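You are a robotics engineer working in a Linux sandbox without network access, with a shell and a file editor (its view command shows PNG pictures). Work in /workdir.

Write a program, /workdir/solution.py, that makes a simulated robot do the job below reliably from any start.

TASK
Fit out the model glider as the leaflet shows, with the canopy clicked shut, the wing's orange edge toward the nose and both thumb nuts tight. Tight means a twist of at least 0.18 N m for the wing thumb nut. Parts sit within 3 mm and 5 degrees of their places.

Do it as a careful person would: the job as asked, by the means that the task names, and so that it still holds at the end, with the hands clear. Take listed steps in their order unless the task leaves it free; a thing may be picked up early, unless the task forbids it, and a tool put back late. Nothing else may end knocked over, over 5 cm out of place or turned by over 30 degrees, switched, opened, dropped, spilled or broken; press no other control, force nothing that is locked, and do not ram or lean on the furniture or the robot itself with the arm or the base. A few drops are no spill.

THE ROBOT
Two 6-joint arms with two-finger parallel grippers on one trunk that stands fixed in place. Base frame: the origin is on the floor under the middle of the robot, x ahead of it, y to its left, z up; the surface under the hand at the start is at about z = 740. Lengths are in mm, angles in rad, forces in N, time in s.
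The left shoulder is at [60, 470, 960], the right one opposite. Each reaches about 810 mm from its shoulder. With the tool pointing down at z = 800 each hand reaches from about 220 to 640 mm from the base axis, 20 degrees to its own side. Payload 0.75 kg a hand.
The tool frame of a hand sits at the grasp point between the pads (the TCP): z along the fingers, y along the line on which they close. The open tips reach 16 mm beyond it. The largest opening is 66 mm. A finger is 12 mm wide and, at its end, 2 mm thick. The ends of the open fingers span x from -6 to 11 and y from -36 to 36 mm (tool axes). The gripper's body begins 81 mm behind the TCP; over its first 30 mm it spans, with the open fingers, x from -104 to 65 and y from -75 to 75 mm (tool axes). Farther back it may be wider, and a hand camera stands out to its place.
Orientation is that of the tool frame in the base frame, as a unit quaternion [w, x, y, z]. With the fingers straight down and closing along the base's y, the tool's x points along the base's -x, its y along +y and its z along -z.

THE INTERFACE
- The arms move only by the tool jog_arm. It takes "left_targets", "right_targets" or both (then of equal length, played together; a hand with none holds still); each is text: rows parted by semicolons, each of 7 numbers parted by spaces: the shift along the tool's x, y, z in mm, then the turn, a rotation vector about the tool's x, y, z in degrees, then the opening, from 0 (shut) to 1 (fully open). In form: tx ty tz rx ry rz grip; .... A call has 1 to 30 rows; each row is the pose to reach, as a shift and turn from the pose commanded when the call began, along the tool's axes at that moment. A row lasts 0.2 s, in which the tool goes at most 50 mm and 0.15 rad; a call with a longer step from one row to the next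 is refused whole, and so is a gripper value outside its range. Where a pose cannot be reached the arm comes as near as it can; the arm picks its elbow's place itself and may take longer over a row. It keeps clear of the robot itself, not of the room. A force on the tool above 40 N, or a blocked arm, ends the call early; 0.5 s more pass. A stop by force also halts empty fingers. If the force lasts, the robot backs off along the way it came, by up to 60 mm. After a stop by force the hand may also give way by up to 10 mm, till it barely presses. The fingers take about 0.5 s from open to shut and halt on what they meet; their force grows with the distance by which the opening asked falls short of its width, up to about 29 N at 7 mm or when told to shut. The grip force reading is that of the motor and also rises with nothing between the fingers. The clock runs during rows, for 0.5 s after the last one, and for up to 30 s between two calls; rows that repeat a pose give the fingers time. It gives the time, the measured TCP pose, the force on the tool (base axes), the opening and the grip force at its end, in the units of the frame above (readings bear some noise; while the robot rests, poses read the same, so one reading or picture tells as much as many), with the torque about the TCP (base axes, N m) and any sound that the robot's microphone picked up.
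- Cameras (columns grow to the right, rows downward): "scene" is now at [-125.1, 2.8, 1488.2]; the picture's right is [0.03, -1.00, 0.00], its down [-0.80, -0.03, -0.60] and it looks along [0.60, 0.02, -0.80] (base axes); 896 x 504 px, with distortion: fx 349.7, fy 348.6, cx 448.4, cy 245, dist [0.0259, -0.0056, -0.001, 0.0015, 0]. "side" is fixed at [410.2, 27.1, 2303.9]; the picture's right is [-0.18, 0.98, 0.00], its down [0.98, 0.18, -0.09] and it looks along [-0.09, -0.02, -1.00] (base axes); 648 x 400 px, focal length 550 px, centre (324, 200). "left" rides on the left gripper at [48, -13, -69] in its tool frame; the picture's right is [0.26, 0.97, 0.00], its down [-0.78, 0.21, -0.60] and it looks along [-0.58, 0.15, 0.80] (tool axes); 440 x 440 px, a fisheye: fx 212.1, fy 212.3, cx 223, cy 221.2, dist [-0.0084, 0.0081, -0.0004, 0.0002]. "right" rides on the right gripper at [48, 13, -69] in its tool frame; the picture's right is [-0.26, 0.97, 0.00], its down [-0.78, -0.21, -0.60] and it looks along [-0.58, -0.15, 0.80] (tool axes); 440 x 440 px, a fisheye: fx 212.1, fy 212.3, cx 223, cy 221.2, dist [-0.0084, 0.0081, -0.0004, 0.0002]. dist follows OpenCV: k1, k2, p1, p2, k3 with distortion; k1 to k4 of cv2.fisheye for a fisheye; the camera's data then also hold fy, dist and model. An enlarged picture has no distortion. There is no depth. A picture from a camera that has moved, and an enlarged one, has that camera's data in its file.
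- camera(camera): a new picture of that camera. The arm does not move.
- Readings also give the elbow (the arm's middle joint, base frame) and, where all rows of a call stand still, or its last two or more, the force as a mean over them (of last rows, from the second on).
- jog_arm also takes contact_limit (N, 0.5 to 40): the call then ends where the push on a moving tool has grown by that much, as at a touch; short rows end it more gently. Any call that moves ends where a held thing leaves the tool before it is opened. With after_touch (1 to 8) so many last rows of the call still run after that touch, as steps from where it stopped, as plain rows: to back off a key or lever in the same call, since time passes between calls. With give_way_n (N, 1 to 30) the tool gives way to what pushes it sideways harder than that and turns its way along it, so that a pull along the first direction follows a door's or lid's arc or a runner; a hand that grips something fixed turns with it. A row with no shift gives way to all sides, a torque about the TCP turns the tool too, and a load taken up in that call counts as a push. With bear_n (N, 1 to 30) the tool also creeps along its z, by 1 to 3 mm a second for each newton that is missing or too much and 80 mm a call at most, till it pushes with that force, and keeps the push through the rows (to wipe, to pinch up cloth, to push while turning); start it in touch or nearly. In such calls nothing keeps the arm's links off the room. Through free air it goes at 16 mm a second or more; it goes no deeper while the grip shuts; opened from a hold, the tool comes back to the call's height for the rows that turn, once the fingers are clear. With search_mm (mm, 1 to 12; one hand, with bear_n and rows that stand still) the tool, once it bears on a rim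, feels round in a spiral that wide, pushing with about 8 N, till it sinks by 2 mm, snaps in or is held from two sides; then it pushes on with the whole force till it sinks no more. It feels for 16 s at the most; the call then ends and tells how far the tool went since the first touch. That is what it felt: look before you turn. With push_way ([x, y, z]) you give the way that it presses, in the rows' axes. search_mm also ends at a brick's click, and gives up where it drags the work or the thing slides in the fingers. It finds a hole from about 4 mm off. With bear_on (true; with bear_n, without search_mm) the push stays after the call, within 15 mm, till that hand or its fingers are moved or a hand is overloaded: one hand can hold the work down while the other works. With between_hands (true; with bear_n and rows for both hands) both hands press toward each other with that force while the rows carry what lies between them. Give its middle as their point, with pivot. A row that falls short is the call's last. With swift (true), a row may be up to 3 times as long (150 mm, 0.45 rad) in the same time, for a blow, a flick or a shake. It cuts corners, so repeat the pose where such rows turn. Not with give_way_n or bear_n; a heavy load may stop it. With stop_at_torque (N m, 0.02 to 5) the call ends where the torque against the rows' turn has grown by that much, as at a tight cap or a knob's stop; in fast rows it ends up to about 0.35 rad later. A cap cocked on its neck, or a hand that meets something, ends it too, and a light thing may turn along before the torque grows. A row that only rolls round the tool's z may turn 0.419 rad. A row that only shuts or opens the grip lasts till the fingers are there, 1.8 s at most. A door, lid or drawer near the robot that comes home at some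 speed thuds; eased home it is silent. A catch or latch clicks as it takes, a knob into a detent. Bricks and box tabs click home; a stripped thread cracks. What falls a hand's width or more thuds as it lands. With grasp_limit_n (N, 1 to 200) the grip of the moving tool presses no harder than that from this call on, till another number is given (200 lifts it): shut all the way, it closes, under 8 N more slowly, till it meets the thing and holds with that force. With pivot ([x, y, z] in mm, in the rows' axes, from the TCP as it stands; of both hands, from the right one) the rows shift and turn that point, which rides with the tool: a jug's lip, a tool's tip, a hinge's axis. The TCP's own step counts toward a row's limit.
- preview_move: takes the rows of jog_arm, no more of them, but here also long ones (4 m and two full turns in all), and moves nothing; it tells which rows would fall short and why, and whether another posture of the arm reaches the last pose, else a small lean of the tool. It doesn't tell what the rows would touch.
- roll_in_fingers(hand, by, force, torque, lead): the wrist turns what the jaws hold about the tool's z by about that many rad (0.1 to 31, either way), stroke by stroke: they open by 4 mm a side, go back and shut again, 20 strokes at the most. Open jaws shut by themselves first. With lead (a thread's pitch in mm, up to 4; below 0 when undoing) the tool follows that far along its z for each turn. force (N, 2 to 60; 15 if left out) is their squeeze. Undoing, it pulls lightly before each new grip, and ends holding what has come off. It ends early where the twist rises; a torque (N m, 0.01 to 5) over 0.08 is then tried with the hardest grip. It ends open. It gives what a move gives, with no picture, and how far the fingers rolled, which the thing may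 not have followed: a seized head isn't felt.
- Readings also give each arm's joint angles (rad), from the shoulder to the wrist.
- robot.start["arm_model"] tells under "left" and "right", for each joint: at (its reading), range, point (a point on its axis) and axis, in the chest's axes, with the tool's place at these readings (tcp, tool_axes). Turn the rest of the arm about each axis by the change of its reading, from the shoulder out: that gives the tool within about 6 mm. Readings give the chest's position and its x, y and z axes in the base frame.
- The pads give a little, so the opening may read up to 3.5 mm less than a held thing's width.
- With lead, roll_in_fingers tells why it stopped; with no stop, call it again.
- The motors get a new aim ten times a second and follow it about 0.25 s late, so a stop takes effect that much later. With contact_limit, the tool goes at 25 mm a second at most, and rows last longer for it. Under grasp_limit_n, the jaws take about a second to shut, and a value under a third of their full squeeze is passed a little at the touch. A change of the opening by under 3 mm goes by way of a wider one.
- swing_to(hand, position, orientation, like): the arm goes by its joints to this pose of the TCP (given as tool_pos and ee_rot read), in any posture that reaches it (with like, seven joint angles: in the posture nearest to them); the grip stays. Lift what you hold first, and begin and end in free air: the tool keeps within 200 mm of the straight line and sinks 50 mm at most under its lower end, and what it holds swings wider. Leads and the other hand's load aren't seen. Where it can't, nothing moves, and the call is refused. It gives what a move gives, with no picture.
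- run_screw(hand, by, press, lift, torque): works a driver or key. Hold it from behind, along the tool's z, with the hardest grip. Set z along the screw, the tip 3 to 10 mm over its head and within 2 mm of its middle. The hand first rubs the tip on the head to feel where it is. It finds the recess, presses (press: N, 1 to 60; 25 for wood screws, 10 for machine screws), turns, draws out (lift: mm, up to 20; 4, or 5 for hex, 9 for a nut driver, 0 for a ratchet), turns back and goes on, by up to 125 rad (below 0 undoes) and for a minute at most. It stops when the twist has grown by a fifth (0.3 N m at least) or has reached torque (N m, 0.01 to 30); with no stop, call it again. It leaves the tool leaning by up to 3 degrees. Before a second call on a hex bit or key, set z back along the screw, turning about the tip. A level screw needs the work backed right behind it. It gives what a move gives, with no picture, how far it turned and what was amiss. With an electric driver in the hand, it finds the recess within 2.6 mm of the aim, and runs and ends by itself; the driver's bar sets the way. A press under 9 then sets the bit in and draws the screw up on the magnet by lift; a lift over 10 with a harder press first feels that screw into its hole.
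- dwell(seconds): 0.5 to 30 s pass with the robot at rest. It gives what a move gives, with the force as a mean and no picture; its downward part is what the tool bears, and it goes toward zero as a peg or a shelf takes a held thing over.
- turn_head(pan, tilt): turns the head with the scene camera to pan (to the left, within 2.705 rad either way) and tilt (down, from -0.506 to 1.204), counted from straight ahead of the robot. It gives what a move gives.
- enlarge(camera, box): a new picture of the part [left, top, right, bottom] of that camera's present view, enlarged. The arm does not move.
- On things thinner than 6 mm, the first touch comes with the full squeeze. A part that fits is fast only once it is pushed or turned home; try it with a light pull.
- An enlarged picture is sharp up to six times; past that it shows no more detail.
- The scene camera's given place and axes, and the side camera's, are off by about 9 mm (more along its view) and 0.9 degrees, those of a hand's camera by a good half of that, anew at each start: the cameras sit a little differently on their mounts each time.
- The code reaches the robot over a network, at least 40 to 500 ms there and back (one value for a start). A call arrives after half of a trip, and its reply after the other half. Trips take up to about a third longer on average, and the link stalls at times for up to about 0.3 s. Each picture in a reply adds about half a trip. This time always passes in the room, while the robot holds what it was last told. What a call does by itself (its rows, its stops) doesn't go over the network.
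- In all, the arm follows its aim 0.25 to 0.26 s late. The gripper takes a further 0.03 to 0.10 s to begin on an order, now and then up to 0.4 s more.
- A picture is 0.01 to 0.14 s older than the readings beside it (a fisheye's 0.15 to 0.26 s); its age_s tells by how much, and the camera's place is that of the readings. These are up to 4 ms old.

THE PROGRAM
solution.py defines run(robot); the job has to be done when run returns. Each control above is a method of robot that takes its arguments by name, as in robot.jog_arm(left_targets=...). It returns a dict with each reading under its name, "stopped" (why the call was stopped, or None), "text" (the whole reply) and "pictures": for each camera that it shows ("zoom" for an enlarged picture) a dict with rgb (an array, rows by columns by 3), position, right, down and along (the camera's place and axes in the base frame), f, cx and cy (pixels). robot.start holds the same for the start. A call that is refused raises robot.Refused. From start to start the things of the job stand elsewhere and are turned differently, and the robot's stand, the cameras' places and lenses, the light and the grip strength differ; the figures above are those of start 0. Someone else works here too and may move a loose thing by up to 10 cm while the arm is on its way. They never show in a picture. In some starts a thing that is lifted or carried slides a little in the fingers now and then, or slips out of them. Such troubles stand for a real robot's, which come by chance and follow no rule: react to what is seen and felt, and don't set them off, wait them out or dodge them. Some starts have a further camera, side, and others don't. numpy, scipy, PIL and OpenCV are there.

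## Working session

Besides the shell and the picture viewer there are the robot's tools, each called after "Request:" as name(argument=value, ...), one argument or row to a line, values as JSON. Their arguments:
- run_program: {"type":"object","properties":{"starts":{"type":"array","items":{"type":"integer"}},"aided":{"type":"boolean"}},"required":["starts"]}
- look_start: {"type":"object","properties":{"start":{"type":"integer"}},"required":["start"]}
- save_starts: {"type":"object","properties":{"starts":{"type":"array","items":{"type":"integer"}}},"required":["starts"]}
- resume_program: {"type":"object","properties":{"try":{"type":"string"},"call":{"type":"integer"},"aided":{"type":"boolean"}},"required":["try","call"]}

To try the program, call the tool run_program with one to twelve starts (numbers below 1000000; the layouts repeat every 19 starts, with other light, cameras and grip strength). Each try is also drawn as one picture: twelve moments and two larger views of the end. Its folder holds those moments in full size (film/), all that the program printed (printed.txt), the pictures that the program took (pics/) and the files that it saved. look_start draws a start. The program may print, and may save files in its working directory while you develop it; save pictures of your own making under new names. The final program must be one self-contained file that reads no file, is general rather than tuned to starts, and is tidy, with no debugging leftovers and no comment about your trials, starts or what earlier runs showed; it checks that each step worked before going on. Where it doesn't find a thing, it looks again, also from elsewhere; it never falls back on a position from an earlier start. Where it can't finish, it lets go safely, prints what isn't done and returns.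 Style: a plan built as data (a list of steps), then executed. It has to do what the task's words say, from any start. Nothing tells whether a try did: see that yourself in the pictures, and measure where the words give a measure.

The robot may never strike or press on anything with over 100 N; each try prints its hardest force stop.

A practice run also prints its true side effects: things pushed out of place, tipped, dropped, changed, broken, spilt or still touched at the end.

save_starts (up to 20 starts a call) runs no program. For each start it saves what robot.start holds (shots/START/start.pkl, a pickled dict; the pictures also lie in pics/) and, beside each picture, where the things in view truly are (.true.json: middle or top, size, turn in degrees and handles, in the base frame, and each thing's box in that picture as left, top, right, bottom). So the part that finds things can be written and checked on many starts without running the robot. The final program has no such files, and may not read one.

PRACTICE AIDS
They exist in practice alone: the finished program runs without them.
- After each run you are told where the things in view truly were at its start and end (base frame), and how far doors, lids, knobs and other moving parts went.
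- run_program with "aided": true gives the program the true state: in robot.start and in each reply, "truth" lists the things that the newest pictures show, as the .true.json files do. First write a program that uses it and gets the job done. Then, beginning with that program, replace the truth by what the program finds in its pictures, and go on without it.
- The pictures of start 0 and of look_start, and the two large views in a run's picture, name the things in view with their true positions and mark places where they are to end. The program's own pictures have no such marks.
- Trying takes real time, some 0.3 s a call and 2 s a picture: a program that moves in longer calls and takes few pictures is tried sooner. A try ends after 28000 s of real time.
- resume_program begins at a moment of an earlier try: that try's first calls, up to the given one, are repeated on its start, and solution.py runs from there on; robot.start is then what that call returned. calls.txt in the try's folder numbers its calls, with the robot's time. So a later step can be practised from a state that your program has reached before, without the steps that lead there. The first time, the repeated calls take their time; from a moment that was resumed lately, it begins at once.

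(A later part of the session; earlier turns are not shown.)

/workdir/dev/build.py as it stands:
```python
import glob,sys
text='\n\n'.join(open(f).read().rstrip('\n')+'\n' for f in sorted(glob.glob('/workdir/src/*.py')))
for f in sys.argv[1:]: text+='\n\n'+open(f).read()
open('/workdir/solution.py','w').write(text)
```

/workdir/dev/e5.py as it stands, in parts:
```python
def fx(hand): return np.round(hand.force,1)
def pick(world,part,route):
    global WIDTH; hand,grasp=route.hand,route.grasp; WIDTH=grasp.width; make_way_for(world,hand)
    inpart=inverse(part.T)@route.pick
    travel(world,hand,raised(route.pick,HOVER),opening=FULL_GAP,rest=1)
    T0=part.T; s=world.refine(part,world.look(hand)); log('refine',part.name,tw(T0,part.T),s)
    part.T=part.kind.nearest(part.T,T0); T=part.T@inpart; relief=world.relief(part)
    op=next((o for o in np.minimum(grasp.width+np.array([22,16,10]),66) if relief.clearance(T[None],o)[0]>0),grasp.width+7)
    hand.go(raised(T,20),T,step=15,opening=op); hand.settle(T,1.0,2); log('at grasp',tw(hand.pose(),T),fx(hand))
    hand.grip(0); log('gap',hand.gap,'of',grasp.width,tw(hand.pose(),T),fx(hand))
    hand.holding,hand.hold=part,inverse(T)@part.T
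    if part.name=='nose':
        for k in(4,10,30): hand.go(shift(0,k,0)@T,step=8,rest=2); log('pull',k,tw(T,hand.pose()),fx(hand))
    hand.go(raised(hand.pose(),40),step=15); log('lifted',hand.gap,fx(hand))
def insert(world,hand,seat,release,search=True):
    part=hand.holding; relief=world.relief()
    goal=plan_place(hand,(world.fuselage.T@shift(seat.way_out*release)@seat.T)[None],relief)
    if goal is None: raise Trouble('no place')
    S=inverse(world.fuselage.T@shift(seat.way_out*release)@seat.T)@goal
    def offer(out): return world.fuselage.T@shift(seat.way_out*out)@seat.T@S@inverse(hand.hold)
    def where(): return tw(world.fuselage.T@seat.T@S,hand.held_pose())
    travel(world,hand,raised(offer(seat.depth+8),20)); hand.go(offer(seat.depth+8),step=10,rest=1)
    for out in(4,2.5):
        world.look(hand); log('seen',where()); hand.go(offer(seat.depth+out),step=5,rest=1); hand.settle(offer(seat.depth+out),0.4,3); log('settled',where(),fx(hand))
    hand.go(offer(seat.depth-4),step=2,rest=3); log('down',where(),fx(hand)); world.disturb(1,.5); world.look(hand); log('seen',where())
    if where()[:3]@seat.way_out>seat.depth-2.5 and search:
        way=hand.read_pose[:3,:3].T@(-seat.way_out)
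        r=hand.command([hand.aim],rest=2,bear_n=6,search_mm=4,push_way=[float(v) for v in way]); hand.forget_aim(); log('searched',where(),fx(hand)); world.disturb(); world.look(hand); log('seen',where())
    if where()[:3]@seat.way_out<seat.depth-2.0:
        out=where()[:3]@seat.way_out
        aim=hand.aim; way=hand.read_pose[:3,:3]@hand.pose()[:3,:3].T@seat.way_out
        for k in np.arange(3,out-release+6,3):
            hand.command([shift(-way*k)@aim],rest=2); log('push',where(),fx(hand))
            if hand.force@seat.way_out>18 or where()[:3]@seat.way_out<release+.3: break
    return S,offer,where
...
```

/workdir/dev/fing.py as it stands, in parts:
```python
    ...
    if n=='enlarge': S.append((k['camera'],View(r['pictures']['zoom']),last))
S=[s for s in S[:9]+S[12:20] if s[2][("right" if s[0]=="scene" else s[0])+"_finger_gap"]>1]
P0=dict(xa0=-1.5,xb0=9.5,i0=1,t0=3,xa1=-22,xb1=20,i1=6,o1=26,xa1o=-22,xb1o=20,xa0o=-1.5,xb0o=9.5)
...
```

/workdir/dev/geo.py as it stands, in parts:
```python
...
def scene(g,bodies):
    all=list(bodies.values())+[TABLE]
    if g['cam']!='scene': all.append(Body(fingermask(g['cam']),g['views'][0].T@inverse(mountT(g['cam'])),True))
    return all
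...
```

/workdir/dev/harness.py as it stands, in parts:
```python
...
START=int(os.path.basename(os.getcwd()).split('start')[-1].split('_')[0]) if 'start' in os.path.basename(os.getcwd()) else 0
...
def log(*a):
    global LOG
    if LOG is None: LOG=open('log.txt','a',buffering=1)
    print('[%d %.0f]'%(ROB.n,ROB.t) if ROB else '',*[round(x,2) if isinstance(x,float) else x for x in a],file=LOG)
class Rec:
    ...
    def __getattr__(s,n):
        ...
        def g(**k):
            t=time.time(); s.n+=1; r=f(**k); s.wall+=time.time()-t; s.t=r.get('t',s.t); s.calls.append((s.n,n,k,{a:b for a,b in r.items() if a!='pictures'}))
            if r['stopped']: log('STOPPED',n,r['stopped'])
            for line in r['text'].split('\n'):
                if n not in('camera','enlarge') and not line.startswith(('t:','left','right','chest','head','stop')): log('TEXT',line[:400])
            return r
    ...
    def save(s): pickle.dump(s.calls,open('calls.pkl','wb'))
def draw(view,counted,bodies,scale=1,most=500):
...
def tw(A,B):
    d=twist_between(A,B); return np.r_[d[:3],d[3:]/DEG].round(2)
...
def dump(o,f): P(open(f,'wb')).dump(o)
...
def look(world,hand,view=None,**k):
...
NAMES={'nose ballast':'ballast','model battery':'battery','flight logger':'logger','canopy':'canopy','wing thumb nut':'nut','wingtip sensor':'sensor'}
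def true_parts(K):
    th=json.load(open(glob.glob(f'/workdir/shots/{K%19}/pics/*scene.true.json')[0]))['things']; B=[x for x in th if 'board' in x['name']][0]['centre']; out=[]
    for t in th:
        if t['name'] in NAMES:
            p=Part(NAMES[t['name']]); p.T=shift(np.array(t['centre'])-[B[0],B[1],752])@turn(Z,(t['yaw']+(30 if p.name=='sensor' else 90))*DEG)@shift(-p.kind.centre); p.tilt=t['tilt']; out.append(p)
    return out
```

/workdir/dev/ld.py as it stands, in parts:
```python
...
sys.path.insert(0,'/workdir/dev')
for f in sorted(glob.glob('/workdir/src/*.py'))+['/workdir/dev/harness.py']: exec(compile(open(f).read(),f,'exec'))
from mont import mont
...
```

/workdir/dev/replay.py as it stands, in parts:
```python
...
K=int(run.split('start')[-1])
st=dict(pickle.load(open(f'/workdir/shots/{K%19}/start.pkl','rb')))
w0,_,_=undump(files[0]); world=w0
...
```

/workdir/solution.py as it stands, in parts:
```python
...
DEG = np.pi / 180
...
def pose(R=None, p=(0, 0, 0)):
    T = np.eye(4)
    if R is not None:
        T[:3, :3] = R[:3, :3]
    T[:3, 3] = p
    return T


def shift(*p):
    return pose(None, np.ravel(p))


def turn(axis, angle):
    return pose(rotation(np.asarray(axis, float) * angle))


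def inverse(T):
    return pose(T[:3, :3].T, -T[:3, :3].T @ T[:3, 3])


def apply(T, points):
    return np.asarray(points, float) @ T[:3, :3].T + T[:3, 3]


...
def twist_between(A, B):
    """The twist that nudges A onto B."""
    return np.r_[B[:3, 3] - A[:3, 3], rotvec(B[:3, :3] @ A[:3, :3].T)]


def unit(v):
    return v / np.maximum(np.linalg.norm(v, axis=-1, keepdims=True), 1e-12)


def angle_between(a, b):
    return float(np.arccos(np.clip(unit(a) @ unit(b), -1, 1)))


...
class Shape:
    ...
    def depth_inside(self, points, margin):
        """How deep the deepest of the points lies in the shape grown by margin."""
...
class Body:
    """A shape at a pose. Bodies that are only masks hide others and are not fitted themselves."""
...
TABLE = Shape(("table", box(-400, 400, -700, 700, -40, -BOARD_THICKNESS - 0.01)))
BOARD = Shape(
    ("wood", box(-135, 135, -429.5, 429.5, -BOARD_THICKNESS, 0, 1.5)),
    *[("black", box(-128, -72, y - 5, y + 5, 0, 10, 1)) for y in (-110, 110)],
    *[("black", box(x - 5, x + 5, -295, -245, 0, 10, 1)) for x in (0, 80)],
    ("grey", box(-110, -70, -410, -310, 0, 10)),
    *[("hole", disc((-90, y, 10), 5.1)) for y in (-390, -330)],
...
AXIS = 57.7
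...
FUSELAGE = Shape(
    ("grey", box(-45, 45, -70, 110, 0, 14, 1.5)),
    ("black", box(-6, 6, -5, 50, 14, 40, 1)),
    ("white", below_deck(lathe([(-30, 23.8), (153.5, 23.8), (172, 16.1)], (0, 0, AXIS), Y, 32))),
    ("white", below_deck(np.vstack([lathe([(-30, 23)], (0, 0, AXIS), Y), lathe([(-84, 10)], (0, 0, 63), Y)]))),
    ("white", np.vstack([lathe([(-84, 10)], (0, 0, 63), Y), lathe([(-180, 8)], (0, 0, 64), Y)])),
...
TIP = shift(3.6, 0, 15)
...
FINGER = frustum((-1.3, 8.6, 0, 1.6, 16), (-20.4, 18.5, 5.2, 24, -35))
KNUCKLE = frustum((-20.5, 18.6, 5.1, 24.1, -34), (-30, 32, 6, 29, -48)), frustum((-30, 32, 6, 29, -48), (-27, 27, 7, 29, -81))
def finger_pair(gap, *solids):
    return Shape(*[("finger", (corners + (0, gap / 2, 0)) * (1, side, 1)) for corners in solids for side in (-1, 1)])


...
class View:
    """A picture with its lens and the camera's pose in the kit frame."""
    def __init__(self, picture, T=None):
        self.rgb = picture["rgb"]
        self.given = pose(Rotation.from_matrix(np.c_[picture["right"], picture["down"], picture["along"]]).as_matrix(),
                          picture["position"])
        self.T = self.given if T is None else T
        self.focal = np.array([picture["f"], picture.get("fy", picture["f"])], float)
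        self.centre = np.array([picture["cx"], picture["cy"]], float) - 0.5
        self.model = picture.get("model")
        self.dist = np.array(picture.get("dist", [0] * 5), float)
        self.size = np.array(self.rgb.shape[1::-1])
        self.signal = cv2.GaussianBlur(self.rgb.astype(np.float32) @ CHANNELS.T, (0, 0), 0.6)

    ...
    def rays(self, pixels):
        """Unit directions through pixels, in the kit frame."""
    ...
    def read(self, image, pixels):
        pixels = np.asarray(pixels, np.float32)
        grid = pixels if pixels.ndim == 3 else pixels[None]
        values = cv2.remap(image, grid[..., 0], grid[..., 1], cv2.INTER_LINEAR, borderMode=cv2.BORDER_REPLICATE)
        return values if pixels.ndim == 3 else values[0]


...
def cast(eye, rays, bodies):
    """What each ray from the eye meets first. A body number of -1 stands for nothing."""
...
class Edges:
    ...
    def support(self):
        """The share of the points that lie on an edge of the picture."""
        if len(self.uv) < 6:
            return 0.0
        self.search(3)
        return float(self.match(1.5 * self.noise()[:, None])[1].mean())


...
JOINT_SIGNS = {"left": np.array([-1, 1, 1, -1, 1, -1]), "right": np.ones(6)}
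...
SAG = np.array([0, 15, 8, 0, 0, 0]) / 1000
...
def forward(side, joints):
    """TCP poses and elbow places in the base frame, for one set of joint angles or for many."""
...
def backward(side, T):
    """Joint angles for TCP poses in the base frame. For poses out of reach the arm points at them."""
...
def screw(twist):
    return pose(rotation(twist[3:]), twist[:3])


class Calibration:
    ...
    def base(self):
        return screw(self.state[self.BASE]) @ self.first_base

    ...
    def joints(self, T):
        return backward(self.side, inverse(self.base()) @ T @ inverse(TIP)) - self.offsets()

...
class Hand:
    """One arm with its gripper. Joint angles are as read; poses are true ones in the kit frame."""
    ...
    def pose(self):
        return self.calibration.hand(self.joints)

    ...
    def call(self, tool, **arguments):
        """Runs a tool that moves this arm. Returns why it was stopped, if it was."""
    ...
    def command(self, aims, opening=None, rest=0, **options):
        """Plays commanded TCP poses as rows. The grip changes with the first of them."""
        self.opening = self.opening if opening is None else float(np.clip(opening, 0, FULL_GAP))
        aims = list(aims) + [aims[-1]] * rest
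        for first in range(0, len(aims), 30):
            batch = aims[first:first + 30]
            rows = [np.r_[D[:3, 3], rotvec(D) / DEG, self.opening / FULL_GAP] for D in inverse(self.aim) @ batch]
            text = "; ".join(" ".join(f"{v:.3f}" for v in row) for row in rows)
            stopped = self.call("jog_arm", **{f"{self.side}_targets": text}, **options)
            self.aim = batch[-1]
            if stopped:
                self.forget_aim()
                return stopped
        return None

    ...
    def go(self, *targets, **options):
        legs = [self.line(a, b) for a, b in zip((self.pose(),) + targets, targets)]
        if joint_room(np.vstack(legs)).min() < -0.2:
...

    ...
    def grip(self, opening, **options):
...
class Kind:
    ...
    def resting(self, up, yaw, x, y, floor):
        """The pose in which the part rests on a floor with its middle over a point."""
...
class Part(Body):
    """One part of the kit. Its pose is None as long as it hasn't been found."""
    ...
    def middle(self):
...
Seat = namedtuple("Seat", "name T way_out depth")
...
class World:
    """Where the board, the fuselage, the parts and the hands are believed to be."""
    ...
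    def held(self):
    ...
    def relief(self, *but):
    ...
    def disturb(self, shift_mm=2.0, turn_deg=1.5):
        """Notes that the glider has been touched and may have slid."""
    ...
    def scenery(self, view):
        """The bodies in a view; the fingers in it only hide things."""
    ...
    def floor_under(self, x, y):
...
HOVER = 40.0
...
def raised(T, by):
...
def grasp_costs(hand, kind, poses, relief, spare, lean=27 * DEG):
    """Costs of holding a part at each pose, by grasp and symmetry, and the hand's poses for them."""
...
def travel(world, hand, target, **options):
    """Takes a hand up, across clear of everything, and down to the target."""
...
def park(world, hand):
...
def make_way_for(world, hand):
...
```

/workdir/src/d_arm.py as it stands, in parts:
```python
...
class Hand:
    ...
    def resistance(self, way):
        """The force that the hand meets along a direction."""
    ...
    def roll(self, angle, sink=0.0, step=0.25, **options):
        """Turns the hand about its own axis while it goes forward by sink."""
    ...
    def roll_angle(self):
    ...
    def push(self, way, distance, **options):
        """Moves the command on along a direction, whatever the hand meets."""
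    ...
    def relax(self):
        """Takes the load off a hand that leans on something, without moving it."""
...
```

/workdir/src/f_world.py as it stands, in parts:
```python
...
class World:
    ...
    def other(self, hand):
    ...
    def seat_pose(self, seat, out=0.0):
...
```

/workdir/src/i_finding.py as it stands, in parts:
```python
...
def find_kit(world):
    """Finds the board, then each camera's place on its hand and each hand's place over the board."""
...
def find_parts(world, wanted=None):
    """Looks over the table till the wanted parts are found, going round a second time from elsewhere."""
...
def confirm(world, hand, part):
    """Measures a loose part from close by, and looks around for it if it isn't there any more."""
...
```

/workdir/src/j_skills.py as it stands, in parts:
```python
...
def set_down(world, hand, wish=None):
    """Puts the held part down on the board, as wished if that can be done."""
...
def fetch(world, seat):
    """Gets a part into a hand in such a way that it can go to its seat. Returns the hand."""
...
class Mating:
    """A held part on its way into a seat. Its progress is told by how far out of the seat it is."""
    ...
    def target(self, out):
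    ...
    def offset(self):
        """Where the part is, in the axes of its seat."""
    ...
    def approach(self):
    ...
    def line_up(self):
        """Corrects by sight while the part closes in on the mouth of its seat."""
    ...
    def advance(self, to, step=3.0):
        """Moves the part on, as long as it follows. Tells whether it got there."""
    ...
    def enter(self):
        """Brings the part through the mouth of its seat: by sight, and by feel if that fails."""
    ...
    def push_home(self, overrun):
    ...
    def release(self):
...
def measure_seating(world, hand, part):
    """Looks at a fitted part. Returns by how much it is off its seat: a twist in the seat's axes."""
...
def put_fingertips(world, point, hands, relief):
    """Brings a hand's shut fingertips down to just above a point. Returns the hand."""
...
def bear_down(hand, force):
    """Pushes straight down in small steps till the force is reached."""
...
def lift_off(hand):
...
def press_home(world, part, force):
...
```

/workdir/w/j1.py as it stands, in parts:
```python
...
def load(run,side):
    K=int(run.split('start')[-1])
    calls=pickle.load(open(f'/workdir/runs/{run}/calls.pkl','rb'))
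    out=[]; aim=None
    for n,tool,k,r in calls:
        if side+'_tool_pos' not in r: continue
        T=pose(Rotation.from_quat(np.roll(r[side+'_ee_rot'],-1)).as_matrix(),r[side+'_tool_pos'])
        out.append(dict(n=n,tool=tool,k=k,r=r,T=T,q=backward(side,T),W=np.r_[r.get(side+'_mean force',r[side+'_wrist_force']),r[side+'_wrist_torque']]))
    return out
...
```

```bash
cd /workdir && cat > dev/mock.py <<'E'
# dry run: ideal arm, flat rendered pictures, no contact
import sys,os,pickle; sys.path.insert(0,'/workdir'); K=int(sys.argv[1]); os.makedirs(f'/tmp/mock_start{K}',exist_ok=True); os.chdir(f'/tmp/mock_start{K}'); os.system('rm -rf log.txt ck')
from solution import *
import solution
class Mock:
    class Refused(Exception): pass
    def __init__(s):
        s.start=pickle.load(open(f'/workdir/shots/{K%19}/start.pkl','rb')); s.t=0; s.h={k:Hand(s,k) for k in('left','right')}
        s.aim={k:h.aim for k,h in s.h.items()}; s.gap=dict(left=66.,right=66.); s.mount={k:inverse(h.read_pose)@View(s.start['pictures'][k]).given for k,h in s.h.items()}
        s.base=shift(-true_board(K)); s.parts=true_parts(K)+[Part(k,T) for k,T in HOLDERS.items()]; s.held={}; s.fus=Body(FUSELAGE,shift(10,0,0))
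        for p in s.parts:
            if getattr(p,'tilt',0)>45: p.T=p.kind.resting(-Z if p.tilt>150 else Y if p.name=='sensor' else X,0.4,*p.middle()[:2],floor_under(p.middle()))
    def T(s,k): return forward(k,backward(k,s.aim[k])+SAG)[0]
    def H(s,k): return s.base@s.T(k)@TIP
    def reply(s):
        r=dict(stopped=None,text='t: 0',t=s.t,pictures={})
        for k in s.h: T=s.T(k); r.update({k+'_tool_pos':T[:3,3],k+'_ee_rot':np.roll(Rotation.from_matrix(T[:3,:3]).as_quat(),1),k+'_finger_gap':s.gap[k],k+'_wrist_force':[0,0,0],k+'_wrist_torque':[0,0,0]})
        return r
    def jog_arm(s,**k):
        for h in s.h:
            if h+'_targets' in k:
                rows=np.array([r.split() for r in k[h+'_targets'].split(';')],float); assert len(rows)<=30
                D=[np.eye(4)]+[screw(np.r_[r[:3],r[3:6]*DEG]) for r in rows]
                for a,b in zip(D,D[1:]): d=twist_between(a,b); assert np.linalg.norm(d[:3])<=50 and np.linalg.norm(d[3:5])<=.15 and np.linalg.norm(d[3:])<=.419,d
                want=rows[-1,6]*66; width=0
                if h in s.held and want>s.gap[h]: del s.held[h]
                if h not in s.held and want<1 and s.gap[h]>5:
                    for p in s.parts+[s.fus]:
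                        ys=[y for y in np.arange(-33,33,.5) if p.shape.depth_inside(apply(inverse(p.T)@s.H(h),[(0,y,-1.0)]),0.01)>0]
                        if ys: s.held[h]=([(q,inverse(s.H(h))@q.T) for q in ([p] if p is not s.fus else [p]+[q for q in s.parts if q.middle()[2]>50])],np.ptp(ys)); break
                s.aim[h]=s.aim[h]@D[-1]; s.gap[h]=s.held[h][1] if h in s.held else want; s.t+=.2*len(rows)+.7
                if h in s.held:
                    for q,D in s.held[h][0]: q.T=s.H(h)@D
        return s.reply()
    def render(s,p):
        v=View(p); v.T=s.base@v.given; g=np.mgrid[0:440,0:440][::-1].reshape(2,-1).T
        bodies=[Body(TABLE,np.eye(4)),Body(BOARD,np.eye(4)),s.fus]+s.parts+[Body(finger_pair(s.gap[k],FINGER,*KNUCKLE),s.H(k)) for k in s.h]
        h=cast(v.T[:3,3],v.rays(g),bodies); c=np.where(np.isnan(h.colour),np.where(h.body[:,None]<0,90,120),h.colour)*(0.75+0.25*(h.normal@unit(np.array([-.3,.2,1]))))[:,None]
        p['rgb']=cv2.GaussianBlur(c.reshape(440,440,3).astype(np.float32),(0,0),.8).clip(0,255).astype(np.uint8); return p
    def pic(s,camera):
        p=dict(s.start['pictures'][camera])
        if camera in s.h: T=s.T(camera)@s.mount[camera]; p.update(position=T[:3,3],right=T[:3,0],down=T[:3,1],along=T[:3,2])
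        return p
    def camera(s,camera): p=s.pic(camera); return dict(stopped=None,text='',pictures={camera:s.render(p) if camera in s.h else p})
    def enlarge(s,camera,box):
        p=s.pic(camera)
        if camera in s.h:
            v=View(p); v.T=np.eye(4); r=v.rays(np.array(box).reshape(2,2)); r=r[:,:2]/r[:,2:]; f=440/np.ptp(r,axis=0).max(); c=220-f*r.mean(0)
            p={k:p[k] for k in('rgb','position','right','down','along')}; p.update(f=f,cx=c[0],cy=c[1]); p=s.render(p)
        return dict(stopped=None,text='',pictures={'zoom':p})
    def __getattr__(s,n): return lambda **k:s.reply()
run(Mock())
E
python3 - <<'E'
p='/workdir/dev/harness.py'; s=open(p).read()
s=s.replace('''def true_parts(K):''','''def true_things(K): return json.load(open(glob.glob(f'/workdir/shots/{K%19}/pics/*scene.true.json')[0]))['things']
def true_board(K): return np.array([x for x in true_things(K) if 'board' in x['name']][0]['centre'][:2]+[752.])
def true_parts(K):''')
s+='''
def fx(hand): return np.round(hand.force,1)
def wrap_log(owner,name,fmt):
    f=getattr(owner,name) if isinstance(owner,type) else globals()[name]
    def g(*a,**k):
        t=time.process_time(); r=f(*a,**k); m=fmt(r,*a,**k)
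        if m is not None: log(name,*m,*(['%.1fs'%(time.process_time()-t)] if time.process_time()-t>3 else []))
        return r
    setattr(owner,name,g) if isinstance(owner,type) else globals().__setitem__(name,g)
def lie(p): return None if p.T is None else (p.middle().round(1),'up',p.T[2,:3].round(2))
def shot(world,part,view,tag):
    if part.T is not None: cv2.imwrite('ck/%s%04d_%s.jpg'%(tag,ROB.n,part.name),draw(view,[part],world.scenery(view,part),2),[cv2.IMWRITE_JPEG_QUALITY,88])
LASTZOOM=[None]
_zoom=World.zoom
def zoom(world,*a,**k): LASTZOOM[0]=_zoom(world,*a,**k); dump((world,LASTZOOM[0]),'ck/zoom%04d.pkl'%ROB.n); return LASTZOOM[0]
World.zoom=zoom
wrap_log(None,'recognise',lambda r,w,p,v,pl:(shot(w,p,v,'rec'),(p.name,pl[:2].round(),r,lie(p)))[1])
wrap_log(None,'confirm',lambda r,w,h,p:(p.views and shot(w,p,p.views[-1],'con'),(p.name,r,lie(p),p.views and w.support(p,p.views[-1])))[1])
wrap_log(None,'plan_route',lambda r,w,p,g:(p.name,None) if r is None else (p.name,r.cost,r.hand.side,'z',r.pick[:3,2],'w',r.grasp.width,'stage',None if r.staging is None else r.staging[:3,3]))
wrap_log(None,'pick_up',lambda r,w,p,ro:(p.name,r,'gap',ro.hand.gap,fx(ro.hand)))
wrap_log(None,'set_down',lambda r,w,h,*a:(h.side,))
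wrap_log(None,'measure_seating',lambda r,w,h,p:(LASTZOOM[0] and shot(w,p,LASTZOOM[0],'seat'),(p.name,r[0],r[1][:3],r[1][3:]/DEG))[1])
wrap_log(World,'find_fingers',lambda r,w,h,v:(r,tw(inverse(TIP)@h.given_mount,h.calibration.mount))) if 0 else None
def ms(m): return (m.offset(),'rot',tw(m.target(m.out()),m.hand.pose())[3:],'F',fx(m.hand))
for n in('look','advance','feel_for_mouth','push_home'): wrap_log(Mating,n,lambda r,m,*a:(r if r is not None else '',*ms(m)))
wrap_log(Hand,'push',lambda r,h,way,d,**k:(d,h.pose()[:3,3],fx(h)))
wrap_log(Hand,'creep',lambda r,h,T,*a,**k:(h.side[0],tw(T,h.pose()),fx(h)))
wrap_log(Hand,'grip',lambda r,h,o,**k:(o,h.gap,h.pose()[:3,3]))
def report(world):
    for t in true_parts(START):
        ps=[p for p in world.parts if p.name==t.name and p.T is not None]
        p=min(ps,key=lambda p:np.linalg.norm(p.middle()-t.middle())) if ps else None
        log('FOUND',t.name,'tilt',t.tilt,*(('MISSING',) if p is None else (p.middle()-t.middle(),'tilt',round(angle_between(p.T[:3,2],Z)/DEG))))
'''
open(p,'w').write(s)
E
cat > dev/e7.py <<'E'
def S_(name,x,y,z,depth,rest=0,spot=None,R=np.eye(4)): return Seat(name,shift(x,y,z)@R,depth,rest,spot)
SEATS={'ballast':S_('ballast',0,132.5,75,8,0,(0,0,24)),'battery':S_('battery',0,96.5,75,8,0,(0,0,24)),'logger':S_('logger',0,58.5,75,8,0,(0,0,24)),'canopy':S_('canopy',0,94.5,75,8,0,(0,0,32)),
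 'nose':S_('nose',0,172,AXIS,24,R=turn(X,-90*DEG)),'tailplane':S_('tailplane',0,-153,75,20,3,(0,0,8)),'fin':S_('fin',0,-153,83,12),'wing':S_('wing',0,-5,75,24,10,(0,0,9)),
 'nut0':S_('nut',-30,-5,84,15,0),'nut1':S_('nut',30,-5,84,15,0),'sensor0':S_('sensor',-152,3,76,8),'sensor1':S_('sensor',152,3,76,8)}
def plain(world,seat):
    hand=fetch(world,seat); m=Mating(world,hand,seat); m.approach(); m.enter(); m.push_home(dict(sensor=2,canopy=9).get(seat.name,4)); m.look(); m.release()
    s,d=measure_seating(world,hand,m.part)
    if seat.spot and (d[2]>1.2 or seat.name in('wing','canopy')):
        hand=press_home(world,m.part,20 if seat.name=='canopy' else 10); measure_seating(world,hand,m.part)
def nose(world,seat):
    hand=fetch(world,seat); m=Mating(world,hand,seat); m.approach()
    helper=put_fingertips(world,apply(world.fuselage.T,(0,-5,75)),[world.other(hand)],world.relief()); bear_down(helper,22); world.disturb(); m.look()
    m.enter(); m.advance(0,4.0); m.look()
    for k in range(8):
        hand.push(-m.way(),6); log('NOSE',*ms(m),'helper',helper.pose()[:3,3])
        if k%2: world.disturb(); m.look()
        if hand.sounds[-1:]==['snap'] or hand.resistance(-m.way())>24: break
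    m.look(); hand.relax(); log('relaxed',*ms(m)); m.release(); measure_seating(world,hand,m.part); lift_off(helper)
def nut(world,seat):
    hand=fetch(world,seat); m=Mating(world,hand,seat)
    q=hand.calibration.joints(m.target(15)); m.alike=m.alike@turn(Z,q[5]*JOINT_SIGNS[hand.side][5]+2.3)
    log('roll at',hand.calibration.joints(m.target(15)),'axis off',(TIP@hand.hold)[:3,3])
    m.approach(); m.line_up(); m.advance(11.5); m.look()
    def st(t): log(t,*ms(m)[:1],'F',fx(hand),'twist',hand.twisting,'roll',hand.roll_angle(),'gap',hand.gap)
    for k in range(5): hand.roll(1.0,0.3); st('ROLL')
    m.look(); hand.push(Z,7); st('PULL'); hand.push(-Z,7); st('BACK')
    for k in range(5):
        r=hand.call('roll_in_fingers',hand=hand.side,by=10,lead=LEAD.get(START,2),torque=0.25,force=20); st('RIF'); hand.opening=hand.gap
        if r: break
    hand.holding=None; m.part.T=world.seat_pose(seat); m.part.seat=seat; hand.grip(40); hand.go(raised(hand.pose(),40),step=10); hand.grip(66); world.disturb(); measure_seating(world,hand,m.part)
def hover(world):
    for p in world.parts:
        if p.name in HOLDERS: continue
        for h in world.hands.values(): h.c=grasp_costs(h,p.kind,p.T[None],world.relief(p),10)
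        h=min(world.hands.values(),key=lambda h:h.c[0].min()); T=h.c[1].reshape(-1,4,4)[h.c[0].argmin()]; log('pick cost',p.name,h.c[0].min())
        if np.isfinite(h.c[0].min()): make_way_for(world,h); travel(world,h,raised(T,HOVER),rest=1); confirm(world,h,p)
        for h in world.hands.values(): del h.c
    report(world)
def run(robot):
    robot=Rec(robot); t0=time.time()
    try:
        world=World(robot); find_kit(world)
        try: find_parts(world)
        except Trouble as e: log('TROUBLE',e)
        report(world)
        for t in true_parts(START):
            ps=[p for p in world.parts if p.name==t.name]
            if not any(p.T is not None and np.linalg.norm(p.middle()-t.middle())<8 for p in ps):
                bad=[p for p in ps if p.T is None or min(np.linalg.norm(p.middle()-u.middle()) for u in true_parts(START))>8]; bad[0].T=t.T; bad[0].views=[]
        for p in world.parts:
            if p.T is None: p.T=HOLDERS[p.name]
        for name in ORDER.get(START,['hover']):
            log('=====',name); dump((world,name),'ck/step%04d.pkl'%robot.n)
            if name=='hover': hover(world); continue
            seat=SEATS[name]
            try: dict(nose=nose,nut=nut).get(seat.name,plain)(world,seat)
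            except Trouble as e:
                log('TROUBLE',e)
                for h in world.hands.values():
                    h.go(raised(h.pose(),40),step=10) if h.pose()[2,3]<150 else None
                    if h.holding: set_down(world,h)
        for h in world.hands.values(): park(world,h)
    except Exception: log(traceback.format_exc()); print(traceback.format_exc()[-600:])
    finally: robot.save(); log('wall',time.time()-t0,robot.wall,time.process_time())
LEAD={27:1.0}
ORDER={0:['ballast','battery','logger','canopy'],8:['canopy','nose','tailplane','fin'],19:['wing','nut0','nut1'],27:['wing','nut0','sensor0'],3:['nose','wing','nut0']}
E
python3 dev/build.py dev/harness.py dev/e7.py && (time timeout 500 python3 dev/mock.py 3; cut -c1-200 /tmp/mock_start3/log.txt | grep -v -E "creep|grip" | head -120)
```

```text
[5 6] look l d [  1.85 -17.15   0.65   0.06  -0.29  -0.68] fus [-1.48 -1.61 -0.04] sup 0.68
[5 6] look l d [ 1.63  0.66 -0.49 -0.02 -0.1  -0.03] fus [-1.18 -1.48 -0.05] sup 0.8
[10 14] look r d [ -0.58 -16.92  -0.31   0.11  -0.39  -0.61] fus [-0.94 -1.02 -0.01] sup 0.8
[10 14] look r d [-0.33  1.23  0.39  0.08  0.16  0.03] fus [-0.92 -0.97 -0.01] sup 0.89
[13 19] look l d [ 0.73  0.31 -0.35  0.01  0.01  0.08] fus [-0.79 -0.71 -0.05] sup 0.63
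[14 19] recognise tailplane [-93.  73.] 0.29 (array([-99.6,  71. ,   4.1]), 'up', array([-0.,  0.,  1.]))
[15 19] recognise tailplane [-105.  151.] 0.17 (array([-107. ,  144.1,    4.1]), 'up', array([-0., -0.,  1.]))
[15 19] recognise tailplane [-75.  31.] 0.12 (array([-69.3,  28.9,   3.8]), 'up', array([ 0.03, -0.02,  1.  ]))
[15 19] recognise fin [-120.  127.] 0.26 (array([-116.9,  126.8,    6.4]), 'up', array([ 1.,  0., -0.])) 6.5s
[15 19] recognise wing [-120.  127.] 0.18 (array([-110.3,  127.9,    4.8]), 'up', array([ 0., -0., -1.])) 5.3s
[16 19] recognise battery [-63. 397.] 0.0 (array([-61.4, 396.6,  13. ]), 'up', array([1., 0., 0.])) 3.2s
[16 19] recognise battery [-93. 403.] 0.0 (array([-97.4, 394.5,  12. ]), 'up', array([-0.,  0.,  1.])) 3.4s
[17 19] recognise battery [-123.  409.] 0.0 (array([-123.6,  404.5,   13. ]), 'up', array([ 1., -0., -0.])) 3.6s
[18 19] recognise logger [-90. 244.] 0.94 (array([-90.4, 244.6,  12. ]), 'up', array([0., 0., 1.]))
[18 19] recognise canopy [-69. 394.] 0.56 (array([-78.3, 394. ,  15.9]), 'up', array([ 0., -0.,  1.])) 5.9s
[18 19] recognise nut [-123.  127.] 0.27 (array([-124. ,  130. ,   13.5]), 'up', array([ 0.99, -0.  ,  0.12]))
[18 19] recognise nut [-99. 121.] 0.37 (array([-93.1, 119.6,  12.9]), 'up', array([1., 0., 0.]))
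[18 19] recognise nut [-126.   94.] 0.19 (array([-122.9,   97.4,   12.9]), 'up', array([ 1., -0.,  0.]))
[18 19] recognise nut [-123.  127.] 0.27 (array([-124. ,  130. ,   13.5]), 'up', array([ 0.99, -0.  ,  0.12]))
[18 19] recognise nut [-99. 121.] 0.37 (array([-93.1, 119.6,  12.9]), 'up', array([1., 0., 0.]))
[18 19] recognise nut [-126.   94.] 0.19 (array([-122.9,   97.4,   12.9]), 'up', array([ 1., -0.,  0.]))
[19 19] recognise ballast [  3. 475.] 0.91 (array([  1.9, 470.9,   0. ]), 'up', array([-0., -0.,  1.])) 3.3s
[19 19] recognise sensor [-105.  148.] 0.12 (array([-102.6,  151.1,    8.5]), 'up', array([0., 1., 0.]))
[19 19] recognise sensor [-96.  79.] 0.05 (array([-93.5,  81.7,   8.5]), 'up', array([-0.,  1.,  0.]))
[19 19] recognise sensor [-84.  55.] 0.12 (array([-81.5,  64.4,  18. ]), 'up', array([-0.,  0.,  1.]))
[19 19] recognise sensor [-105.  148.] 0.12 (array([-102.6,  151.1,    8.5]), 'up', array([0., 1., 0.]))
[19 19] recognise sensor [-96.  79.] 0.05 (array([-93.5,  81.7,   8.5]), 'up', array([-0.,  1.,  0.]))
[19 19] recognise sensor [-84.  55.] 0.12 (array([-81.5,  64.4,  18. ]), 'up', array([-0.,  0.,  1.])) 3.1s
[21 21] look l d [-0.13 -0.03  0.   -0.02  0.01 -0.  ] fus [-0.76 -0.62 -0.06] sup 0.74
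[22 21] recognise tailplane [ 41. 383.] 0.11 (array([ 43.8, 378.7,   4.1]), 'up', array([0., 0., 1.]))
[22 21] recognise battery [ 35. 383.] 0.83 (array([ 32. , 383.9,  12. ]), 'up', array([ 0., -0.,  1.])) 3.1s
[23 21] recognise sensor [-145.  416.] 0.11 (array([-146.4,  417.1,   -3.5]), 'up', array([-0.,  1.,  0.])) 3.1s
[23 21] recognise sensor [-133.  440.] 0.13 (array([-134. ,  443.1,   -3.5]), 'up', array([0., 1., 0.]))
[23 21] recognise sensor [-145.  416.] 0.11 (array([-146.4,  417.1,   -3.5]), 'up', array([-0.,  1.,  0.])) 3.3s
[23 21] recognise sensor [-133.  440.] 0.13 (array([-134. ,  443.1,   -3.5]), 'up', array([0., 1., 0.])) 3.0s
[26 25] look r d [ 0.53  0.27 -0.16  0.02  0.05 -0.03] fus [-0.72 -0.6  -0.04] sup 0.84
[26 25] recognise wing [   1. -488.] 0.0 (array([   7. , -505.3,   -7.2]), 'up', array([-0.,  0., -1.])) 4.1s
[26 25] recognise wing [-152. -197.] 0.0 (array([-151.9, -192.3,   -7.2]), 'up', array([ 0., -0.,  1.]))
[26 25] recognise wing [-119. -128.] 0.14 (array([-119. , -130.8,    4.8]), 'up', array([ 0., -0., -1.])) 4.6s
[27 25] recognise nut [   1. -488.] 0.84 (array([   4.7, -495.5,   -4.5]), 'up', array([-0.,  0.,  1.]))
[28 25] recognise nut [-152. -197.] 0.84 (array([-154.8, -194.9,   -4.5]), 'up', array([ 0., -0.,  1.]))
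[29 25] recognise sensor [-104. -149.] 0.1 (array([ -99.7, -149.1,    8.5]), 'up', array([-0.,  1., -0.])) 3.7s
[30 25] recognise sensor [-95. -77.] 0.04 (array([-92.9, -78.6,   8.5]), 'up', array([0., 1., 0.])) 4.0s
[30 25] recognise sensor [-86. -50.] 0.07 (array([-81.1, -61.6,  18. ]), 'up', array([-0.,  0.,  1.])) 4.2s
[30 25] recognise sensor [-104. -149.] 0.1 (array([ -99.7, -149.1,    8.5]), 'up', array([-0.,  1., -0.])) 3.1s
[30 25] recognise sensor [-95. -77.] 0.04 (array([-92.9, -78.6,   8.5]), 'up', array([0., 1., 0.])) 4.3s
[30 25] recognise sensor [-86. -50.] 0.07 (array([-81.1, -61.6,  18. ]), 'up', array([-0.,  0.,  1.])) 4.1s
[32 27] look r d [ 0.11  0.17  0.11 -0.04  0.03 -0.04] fus [-0.7  -0.59 -0.02] sup 0.83
[33 27] recognise sensor [ -46. -320.] 0.56 (array([ -48.2, -324.2,   18. ]), 'up', array([-0., -0.,  1.])) 3.8s
[34 27] recognise sensor [ -34. -419.] 0.53 (array([ -38.2, -419.1,   18. ]), 'up', array([-0.,  0.,  1.])) 3.4s
[36 28] look r d [-0.02 -0.13  0.04  0.02 -0.01 -0.01] fus [-0.7  -0.59 -0.02] sup 0.0
[38 31] look r d [ 0.08 -0.01 -0.22 -0.01 -0.    0.03] fus [-0.64 -0.53  0.01] sup 0.84
[40 32] look r d [ 0.07 -0.15  0.18  0.    0.02 -0.01] fus [-0.57 -0.49  0.04] sup 0.75
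[42 34] look r d [ 0.04  0.19 -0.15 -0.04 -0.02 -0.01] fus [-0.5  -0.5   0.02] sup 0.78
[44 36] look r d [ 0.04  0.12 -0.1  -0.01  0.02 -0.03] fus [-0.42 -0.54  0.01] sup 0.74
[46 38] look r d [-0.03 -0.05  0.11  0.01  0.01 -0.01] fus [-0.41 -0.54  0.  ] sup 0.6
[49 45] look l d [ 0.33  0.17  0.13 -0.01  0.04  0.06] fus [-0.44 -0.5   0.03] sup 0.63
[51 47] look l d [ 0.11  0.01 -0.08 -0.01 -0.    0.01] fus [-0.44 -0.5   0.03] sup 0.0
[54 54] look r d [ 0.12  0.    0.04 -0.01  0.05 -0.09] fus [-0.4  -0.45  0.05] sup 0.82
[56 57] look r d [ 0.02 -0.01 -0.09  0.01  0.04 -0.02] fus [-0.39 -0.44  0.05] sup 0.83
[57 57] recognise sensor [ -41. -420.] 0.55 (array([ -38.2, -419.1,   18. ]), 'up', array([ 0., -0.,  1.])) 3.8s
[57 57] FOUND ballast tilt 0 [-0.12 -0.13  0.01] tilt 0
[57 57] FOUND battery tilt 0 [-0.   -0.13  0.03] tilt 0
[57 57] FOUND logger tilt 0 [-0.42 -0.38 -0.01] tilt 0
[57 57] FOUND sensor tilt 0 [-0.25 -0.25  0.01] tilt 0
[57 57] FOUND sensor tilt 0 [-0.21 -0.13  0.02] tilt 0
[57 57] FOUND canopy tilt 0 [12.67 -5.95 -0.06] tilt 0
[57 57] FOUND nut tilt 0 [-0.26  0.5   0.53] tilt 0
[57 57] FOUND nut tilt 0 [ 0.21 -0.91  0.47] tilt 0
[57 57] ===== nose
[57 57] plan_route nose 0.01 left z [-0.  0. -1.] w 32 stage None
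[60 65] look l d [ 0.59  0.36  0.07 -0.08  0.07  0.06] fus [-0.39 -0.44  0.05] sup 0.0
[61 65] confirm nose True (array([ 89.9, 347.4,  34.3]), 'up', array([ 0.  , -1.  ,  0.01])) 0.92 3.5s
[66 71] look l d [ 0.1   0.07 -0.14  0.02  0.03 -0.01] fus [-0.39 -0.44  0.05] sup 0.0
[72 79] pick_up nose True gap 31.5 [0. 0. 0.] 5.9s
[74 82] look l d [ 0.13 -0.01 -0.02  0.05 -0.03 -0.01] fus [-0.36 -0.36  0.01] sup 0.84 hold [-0.03  0.22 -0.08 -0.37  0.    0.04] 0.89
[74 82] look  [-5.93  0.47 35.99] rot [ 0.51  1.19 -0.06] F [0. 0. 0.]
[77 87] look r d [-0.03  0.11 -0.07  0.03  0.01 -0.03] fus [-0.32 -0.36  0.01] sup 0.75
[80 91] push 3 [ 9.67 -5.33 73.38] [0. 0. 0.]
[81 93] push 3 [ 9.64 -5.36 70.39] [0. 0. 0.]
[82 94] push 3 [ 9.61 -5.38 67.4 ] [0. 0. 0.]
[83 96] push 3 [ 9.58 -5.41 64.41] [0. 0. 0.]
[84 97] push 3 [ 9.55 -5.43 61.42] [0. 0. 0.]
[85 99] push 3 [ 9.52 -5.46 58.43] [0. 0. 0.]
[86 100] push 3 [ 9.49 -5.48 55.44] [0. 0. 0.]
[87 102] push 3 [ 9.46 -5.51 52.45] [0. 0. 0.]
[88 103] push 3 [ 9.42 -5.53 49.46] [0. 0. 0.]
[89 105] push 3 [ 9.39 -5.56 46.47] [0. 0. 0.]
[90 106] push 3 [ 9.36 -5.58 43.48] [0. 0. 0.]
[91 106] look l d [ 0.06  0.05 -0.01  0.01 -0.    0.01] fus [-0.52 -0.31 -0.06] sup 0.73 hold [-0.02 -0.01 -0.   -0.05 -0.    0.01] 0.89
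[91 106] look  [ 2.67 -0.2  30.53] rot [-0.36 -0.35  0.09] F [0. 0. 0.]
[95 110] look l d [ 0.02  0.04 -0.01  0.01 -0.    0.  ] fus [-0.52 -0.29 -0.06] sup 0.73 hold [-0.   -0.   -0.   -0.01 -0.    0.01] 0.89
[95 110] look  [-0.93 -0.11 29.73] rot [ 0.29 -0.18  0.01] F [0. 0. 0.]
[99 114] look l d [ 0.03  0.02 -0.    0.01 -0.01 -0.  ] fus [-0.48 -0.3  -0.06] sup 0.71 hold [ 0.01 -0.02  0.02 -0.01  0.    0.01] 0.88
[99 114] look  [ 0.06 -0.28 25.13] rot [-0.76 -0.61  0.11] F [0. 0. 0.]
[103 117] look l d [ 0.04  0.03  0.02  0.01 -0.01 -0.  ] fus [-0.48 -0.3  -0.06] sup 0.72 hold [ 0.    0.01 -0.01  0.    0.    0.  ] 0.89
[103 117] look  [-0.19 -0.16 28.02] rot [ 0.01 -0.55 -0.08] F [0. 0. 0.]
[107 121] look l d [ 0.01  0.04 -0.04  0.01 -0.   -0.  ] fus [-0.48 -0.27 -0.06] sup 0.7 hold [ 0.01 -0.02  0.02 -0.01  0.    0.  ] 0.88
[107 121] look  [ 0.09 -0.29 24.73] rot [-0.87 -0.61  0.13] F [0. 0. 0.]
[109 124] advance True [-0.47 -0.4  19.62] rot [-1.43 -1.21 -0.05] F [0. 0. 0.]
[110 124] look l d [0.02 0.03 0.03 0.   0.   0.01] fus [-0.5  -0.27 -0.06] sup 0.7 hold [ 0.01 -0.01  0.    0.03  0.01  0.02] 0.88
[110 124] look  [-0.44 -0.43 19.63] rot [-1.4  -1.2  -0.03] F [0. 0. 0.]
[115 133] advance True [-0.76 -1.56  1.38] rot [-2.15 -1.98 -0.06] F [0. 0. 0.]
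[116 133] look l d [ 0.08  0.03  0.   -0.   -0.01  0.  ] fus [-0.44 -0.22 -0.03] sup 0.65 hold [ 0.01 -0.02  0.02 -0.03  0.    0.01] 0.86
[116 133] look  [-0.65 -1.59  1.35] rot [-2.18 -1.98 -0.08] F [0. 0. 0.]
[117 135] push 6 [  9.14 179.92  57.68] [0. 0. 0.]
[117 135] NOSE [-0.63 -1.48 -4.64] rot [-2.17 -1.99 -0.08] F [0. 0. 0.] helper [ 9.36 -5.58 43.48]
[118 137] push 6 [  9.16 173.94  57.57] [0. 0. 0.]
[118 137] NOSE [ -0.61  -1.37 -10.62] rot [-2.16 -2.   -0.08] F [0. 0. 0.] helper [ 9.36 -5.58 43.48]
[119 137] look l d [ 0.1   0.02 -0.03 -0.01 -0.01  0.01] fus [-0.32 -0.18  0.  ] sup 0.62 hold [ 0.01 -0.16 -0.02  0.21  0.01  0.01] 0.93
[119 137] look  [ -0.51  -1.32 -10.79] rot [-1.96 -2.   -0.1 ] F [0. 0. 0.]
[120 139] push 6 [  9.28 167.97  57.44] [0. 0. 0.]
[120 139] NOSE [ -0.49  -1.21 -16.78] rot [-1.95 -2.01 -0.11] F [0. 0. 0.] helper [ 9.36 -5.58 43.48]
[121 140] push 6 [  9.3  161.98  57.33] [0. 0. 0.]
[121 140] NOSE [ -0.47  -1.11 -22.77] rot [-1.94 -2.01 -0.11] F [0. 0. 0.] helper [ 9.36 -5.58 43.48]
[122 140] look l d [ 0.07  0.02  0.   -0.   -0.    0.01] fus [-0.3  -0.13  0.02] sup 0.6 hold [ 0.01 -0.01  0.05 -0.02  0.    0.01] 0.91
[122 140] look  [ -0.37  -1.15 -22.81] rot [-1.96 -2.01 -0.1 ] F [0. 0. 0.]
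[123 142] push 6 [  9.39 156.01  57.22] [0. 0. 0.]
[123 142] NOSE [ -0.35  -1.04 -28.8 ] rot [-1.95 -2.02 -0.1 ] F [0. 0. 0.] helper [ 9.36 -5.58 43.48]
[124 144] push 6 [  9.41 150.02  57.12] [0. 0. 0.]
real	3m22.520s
user	5m8.181s
sys	0m33.404s
```

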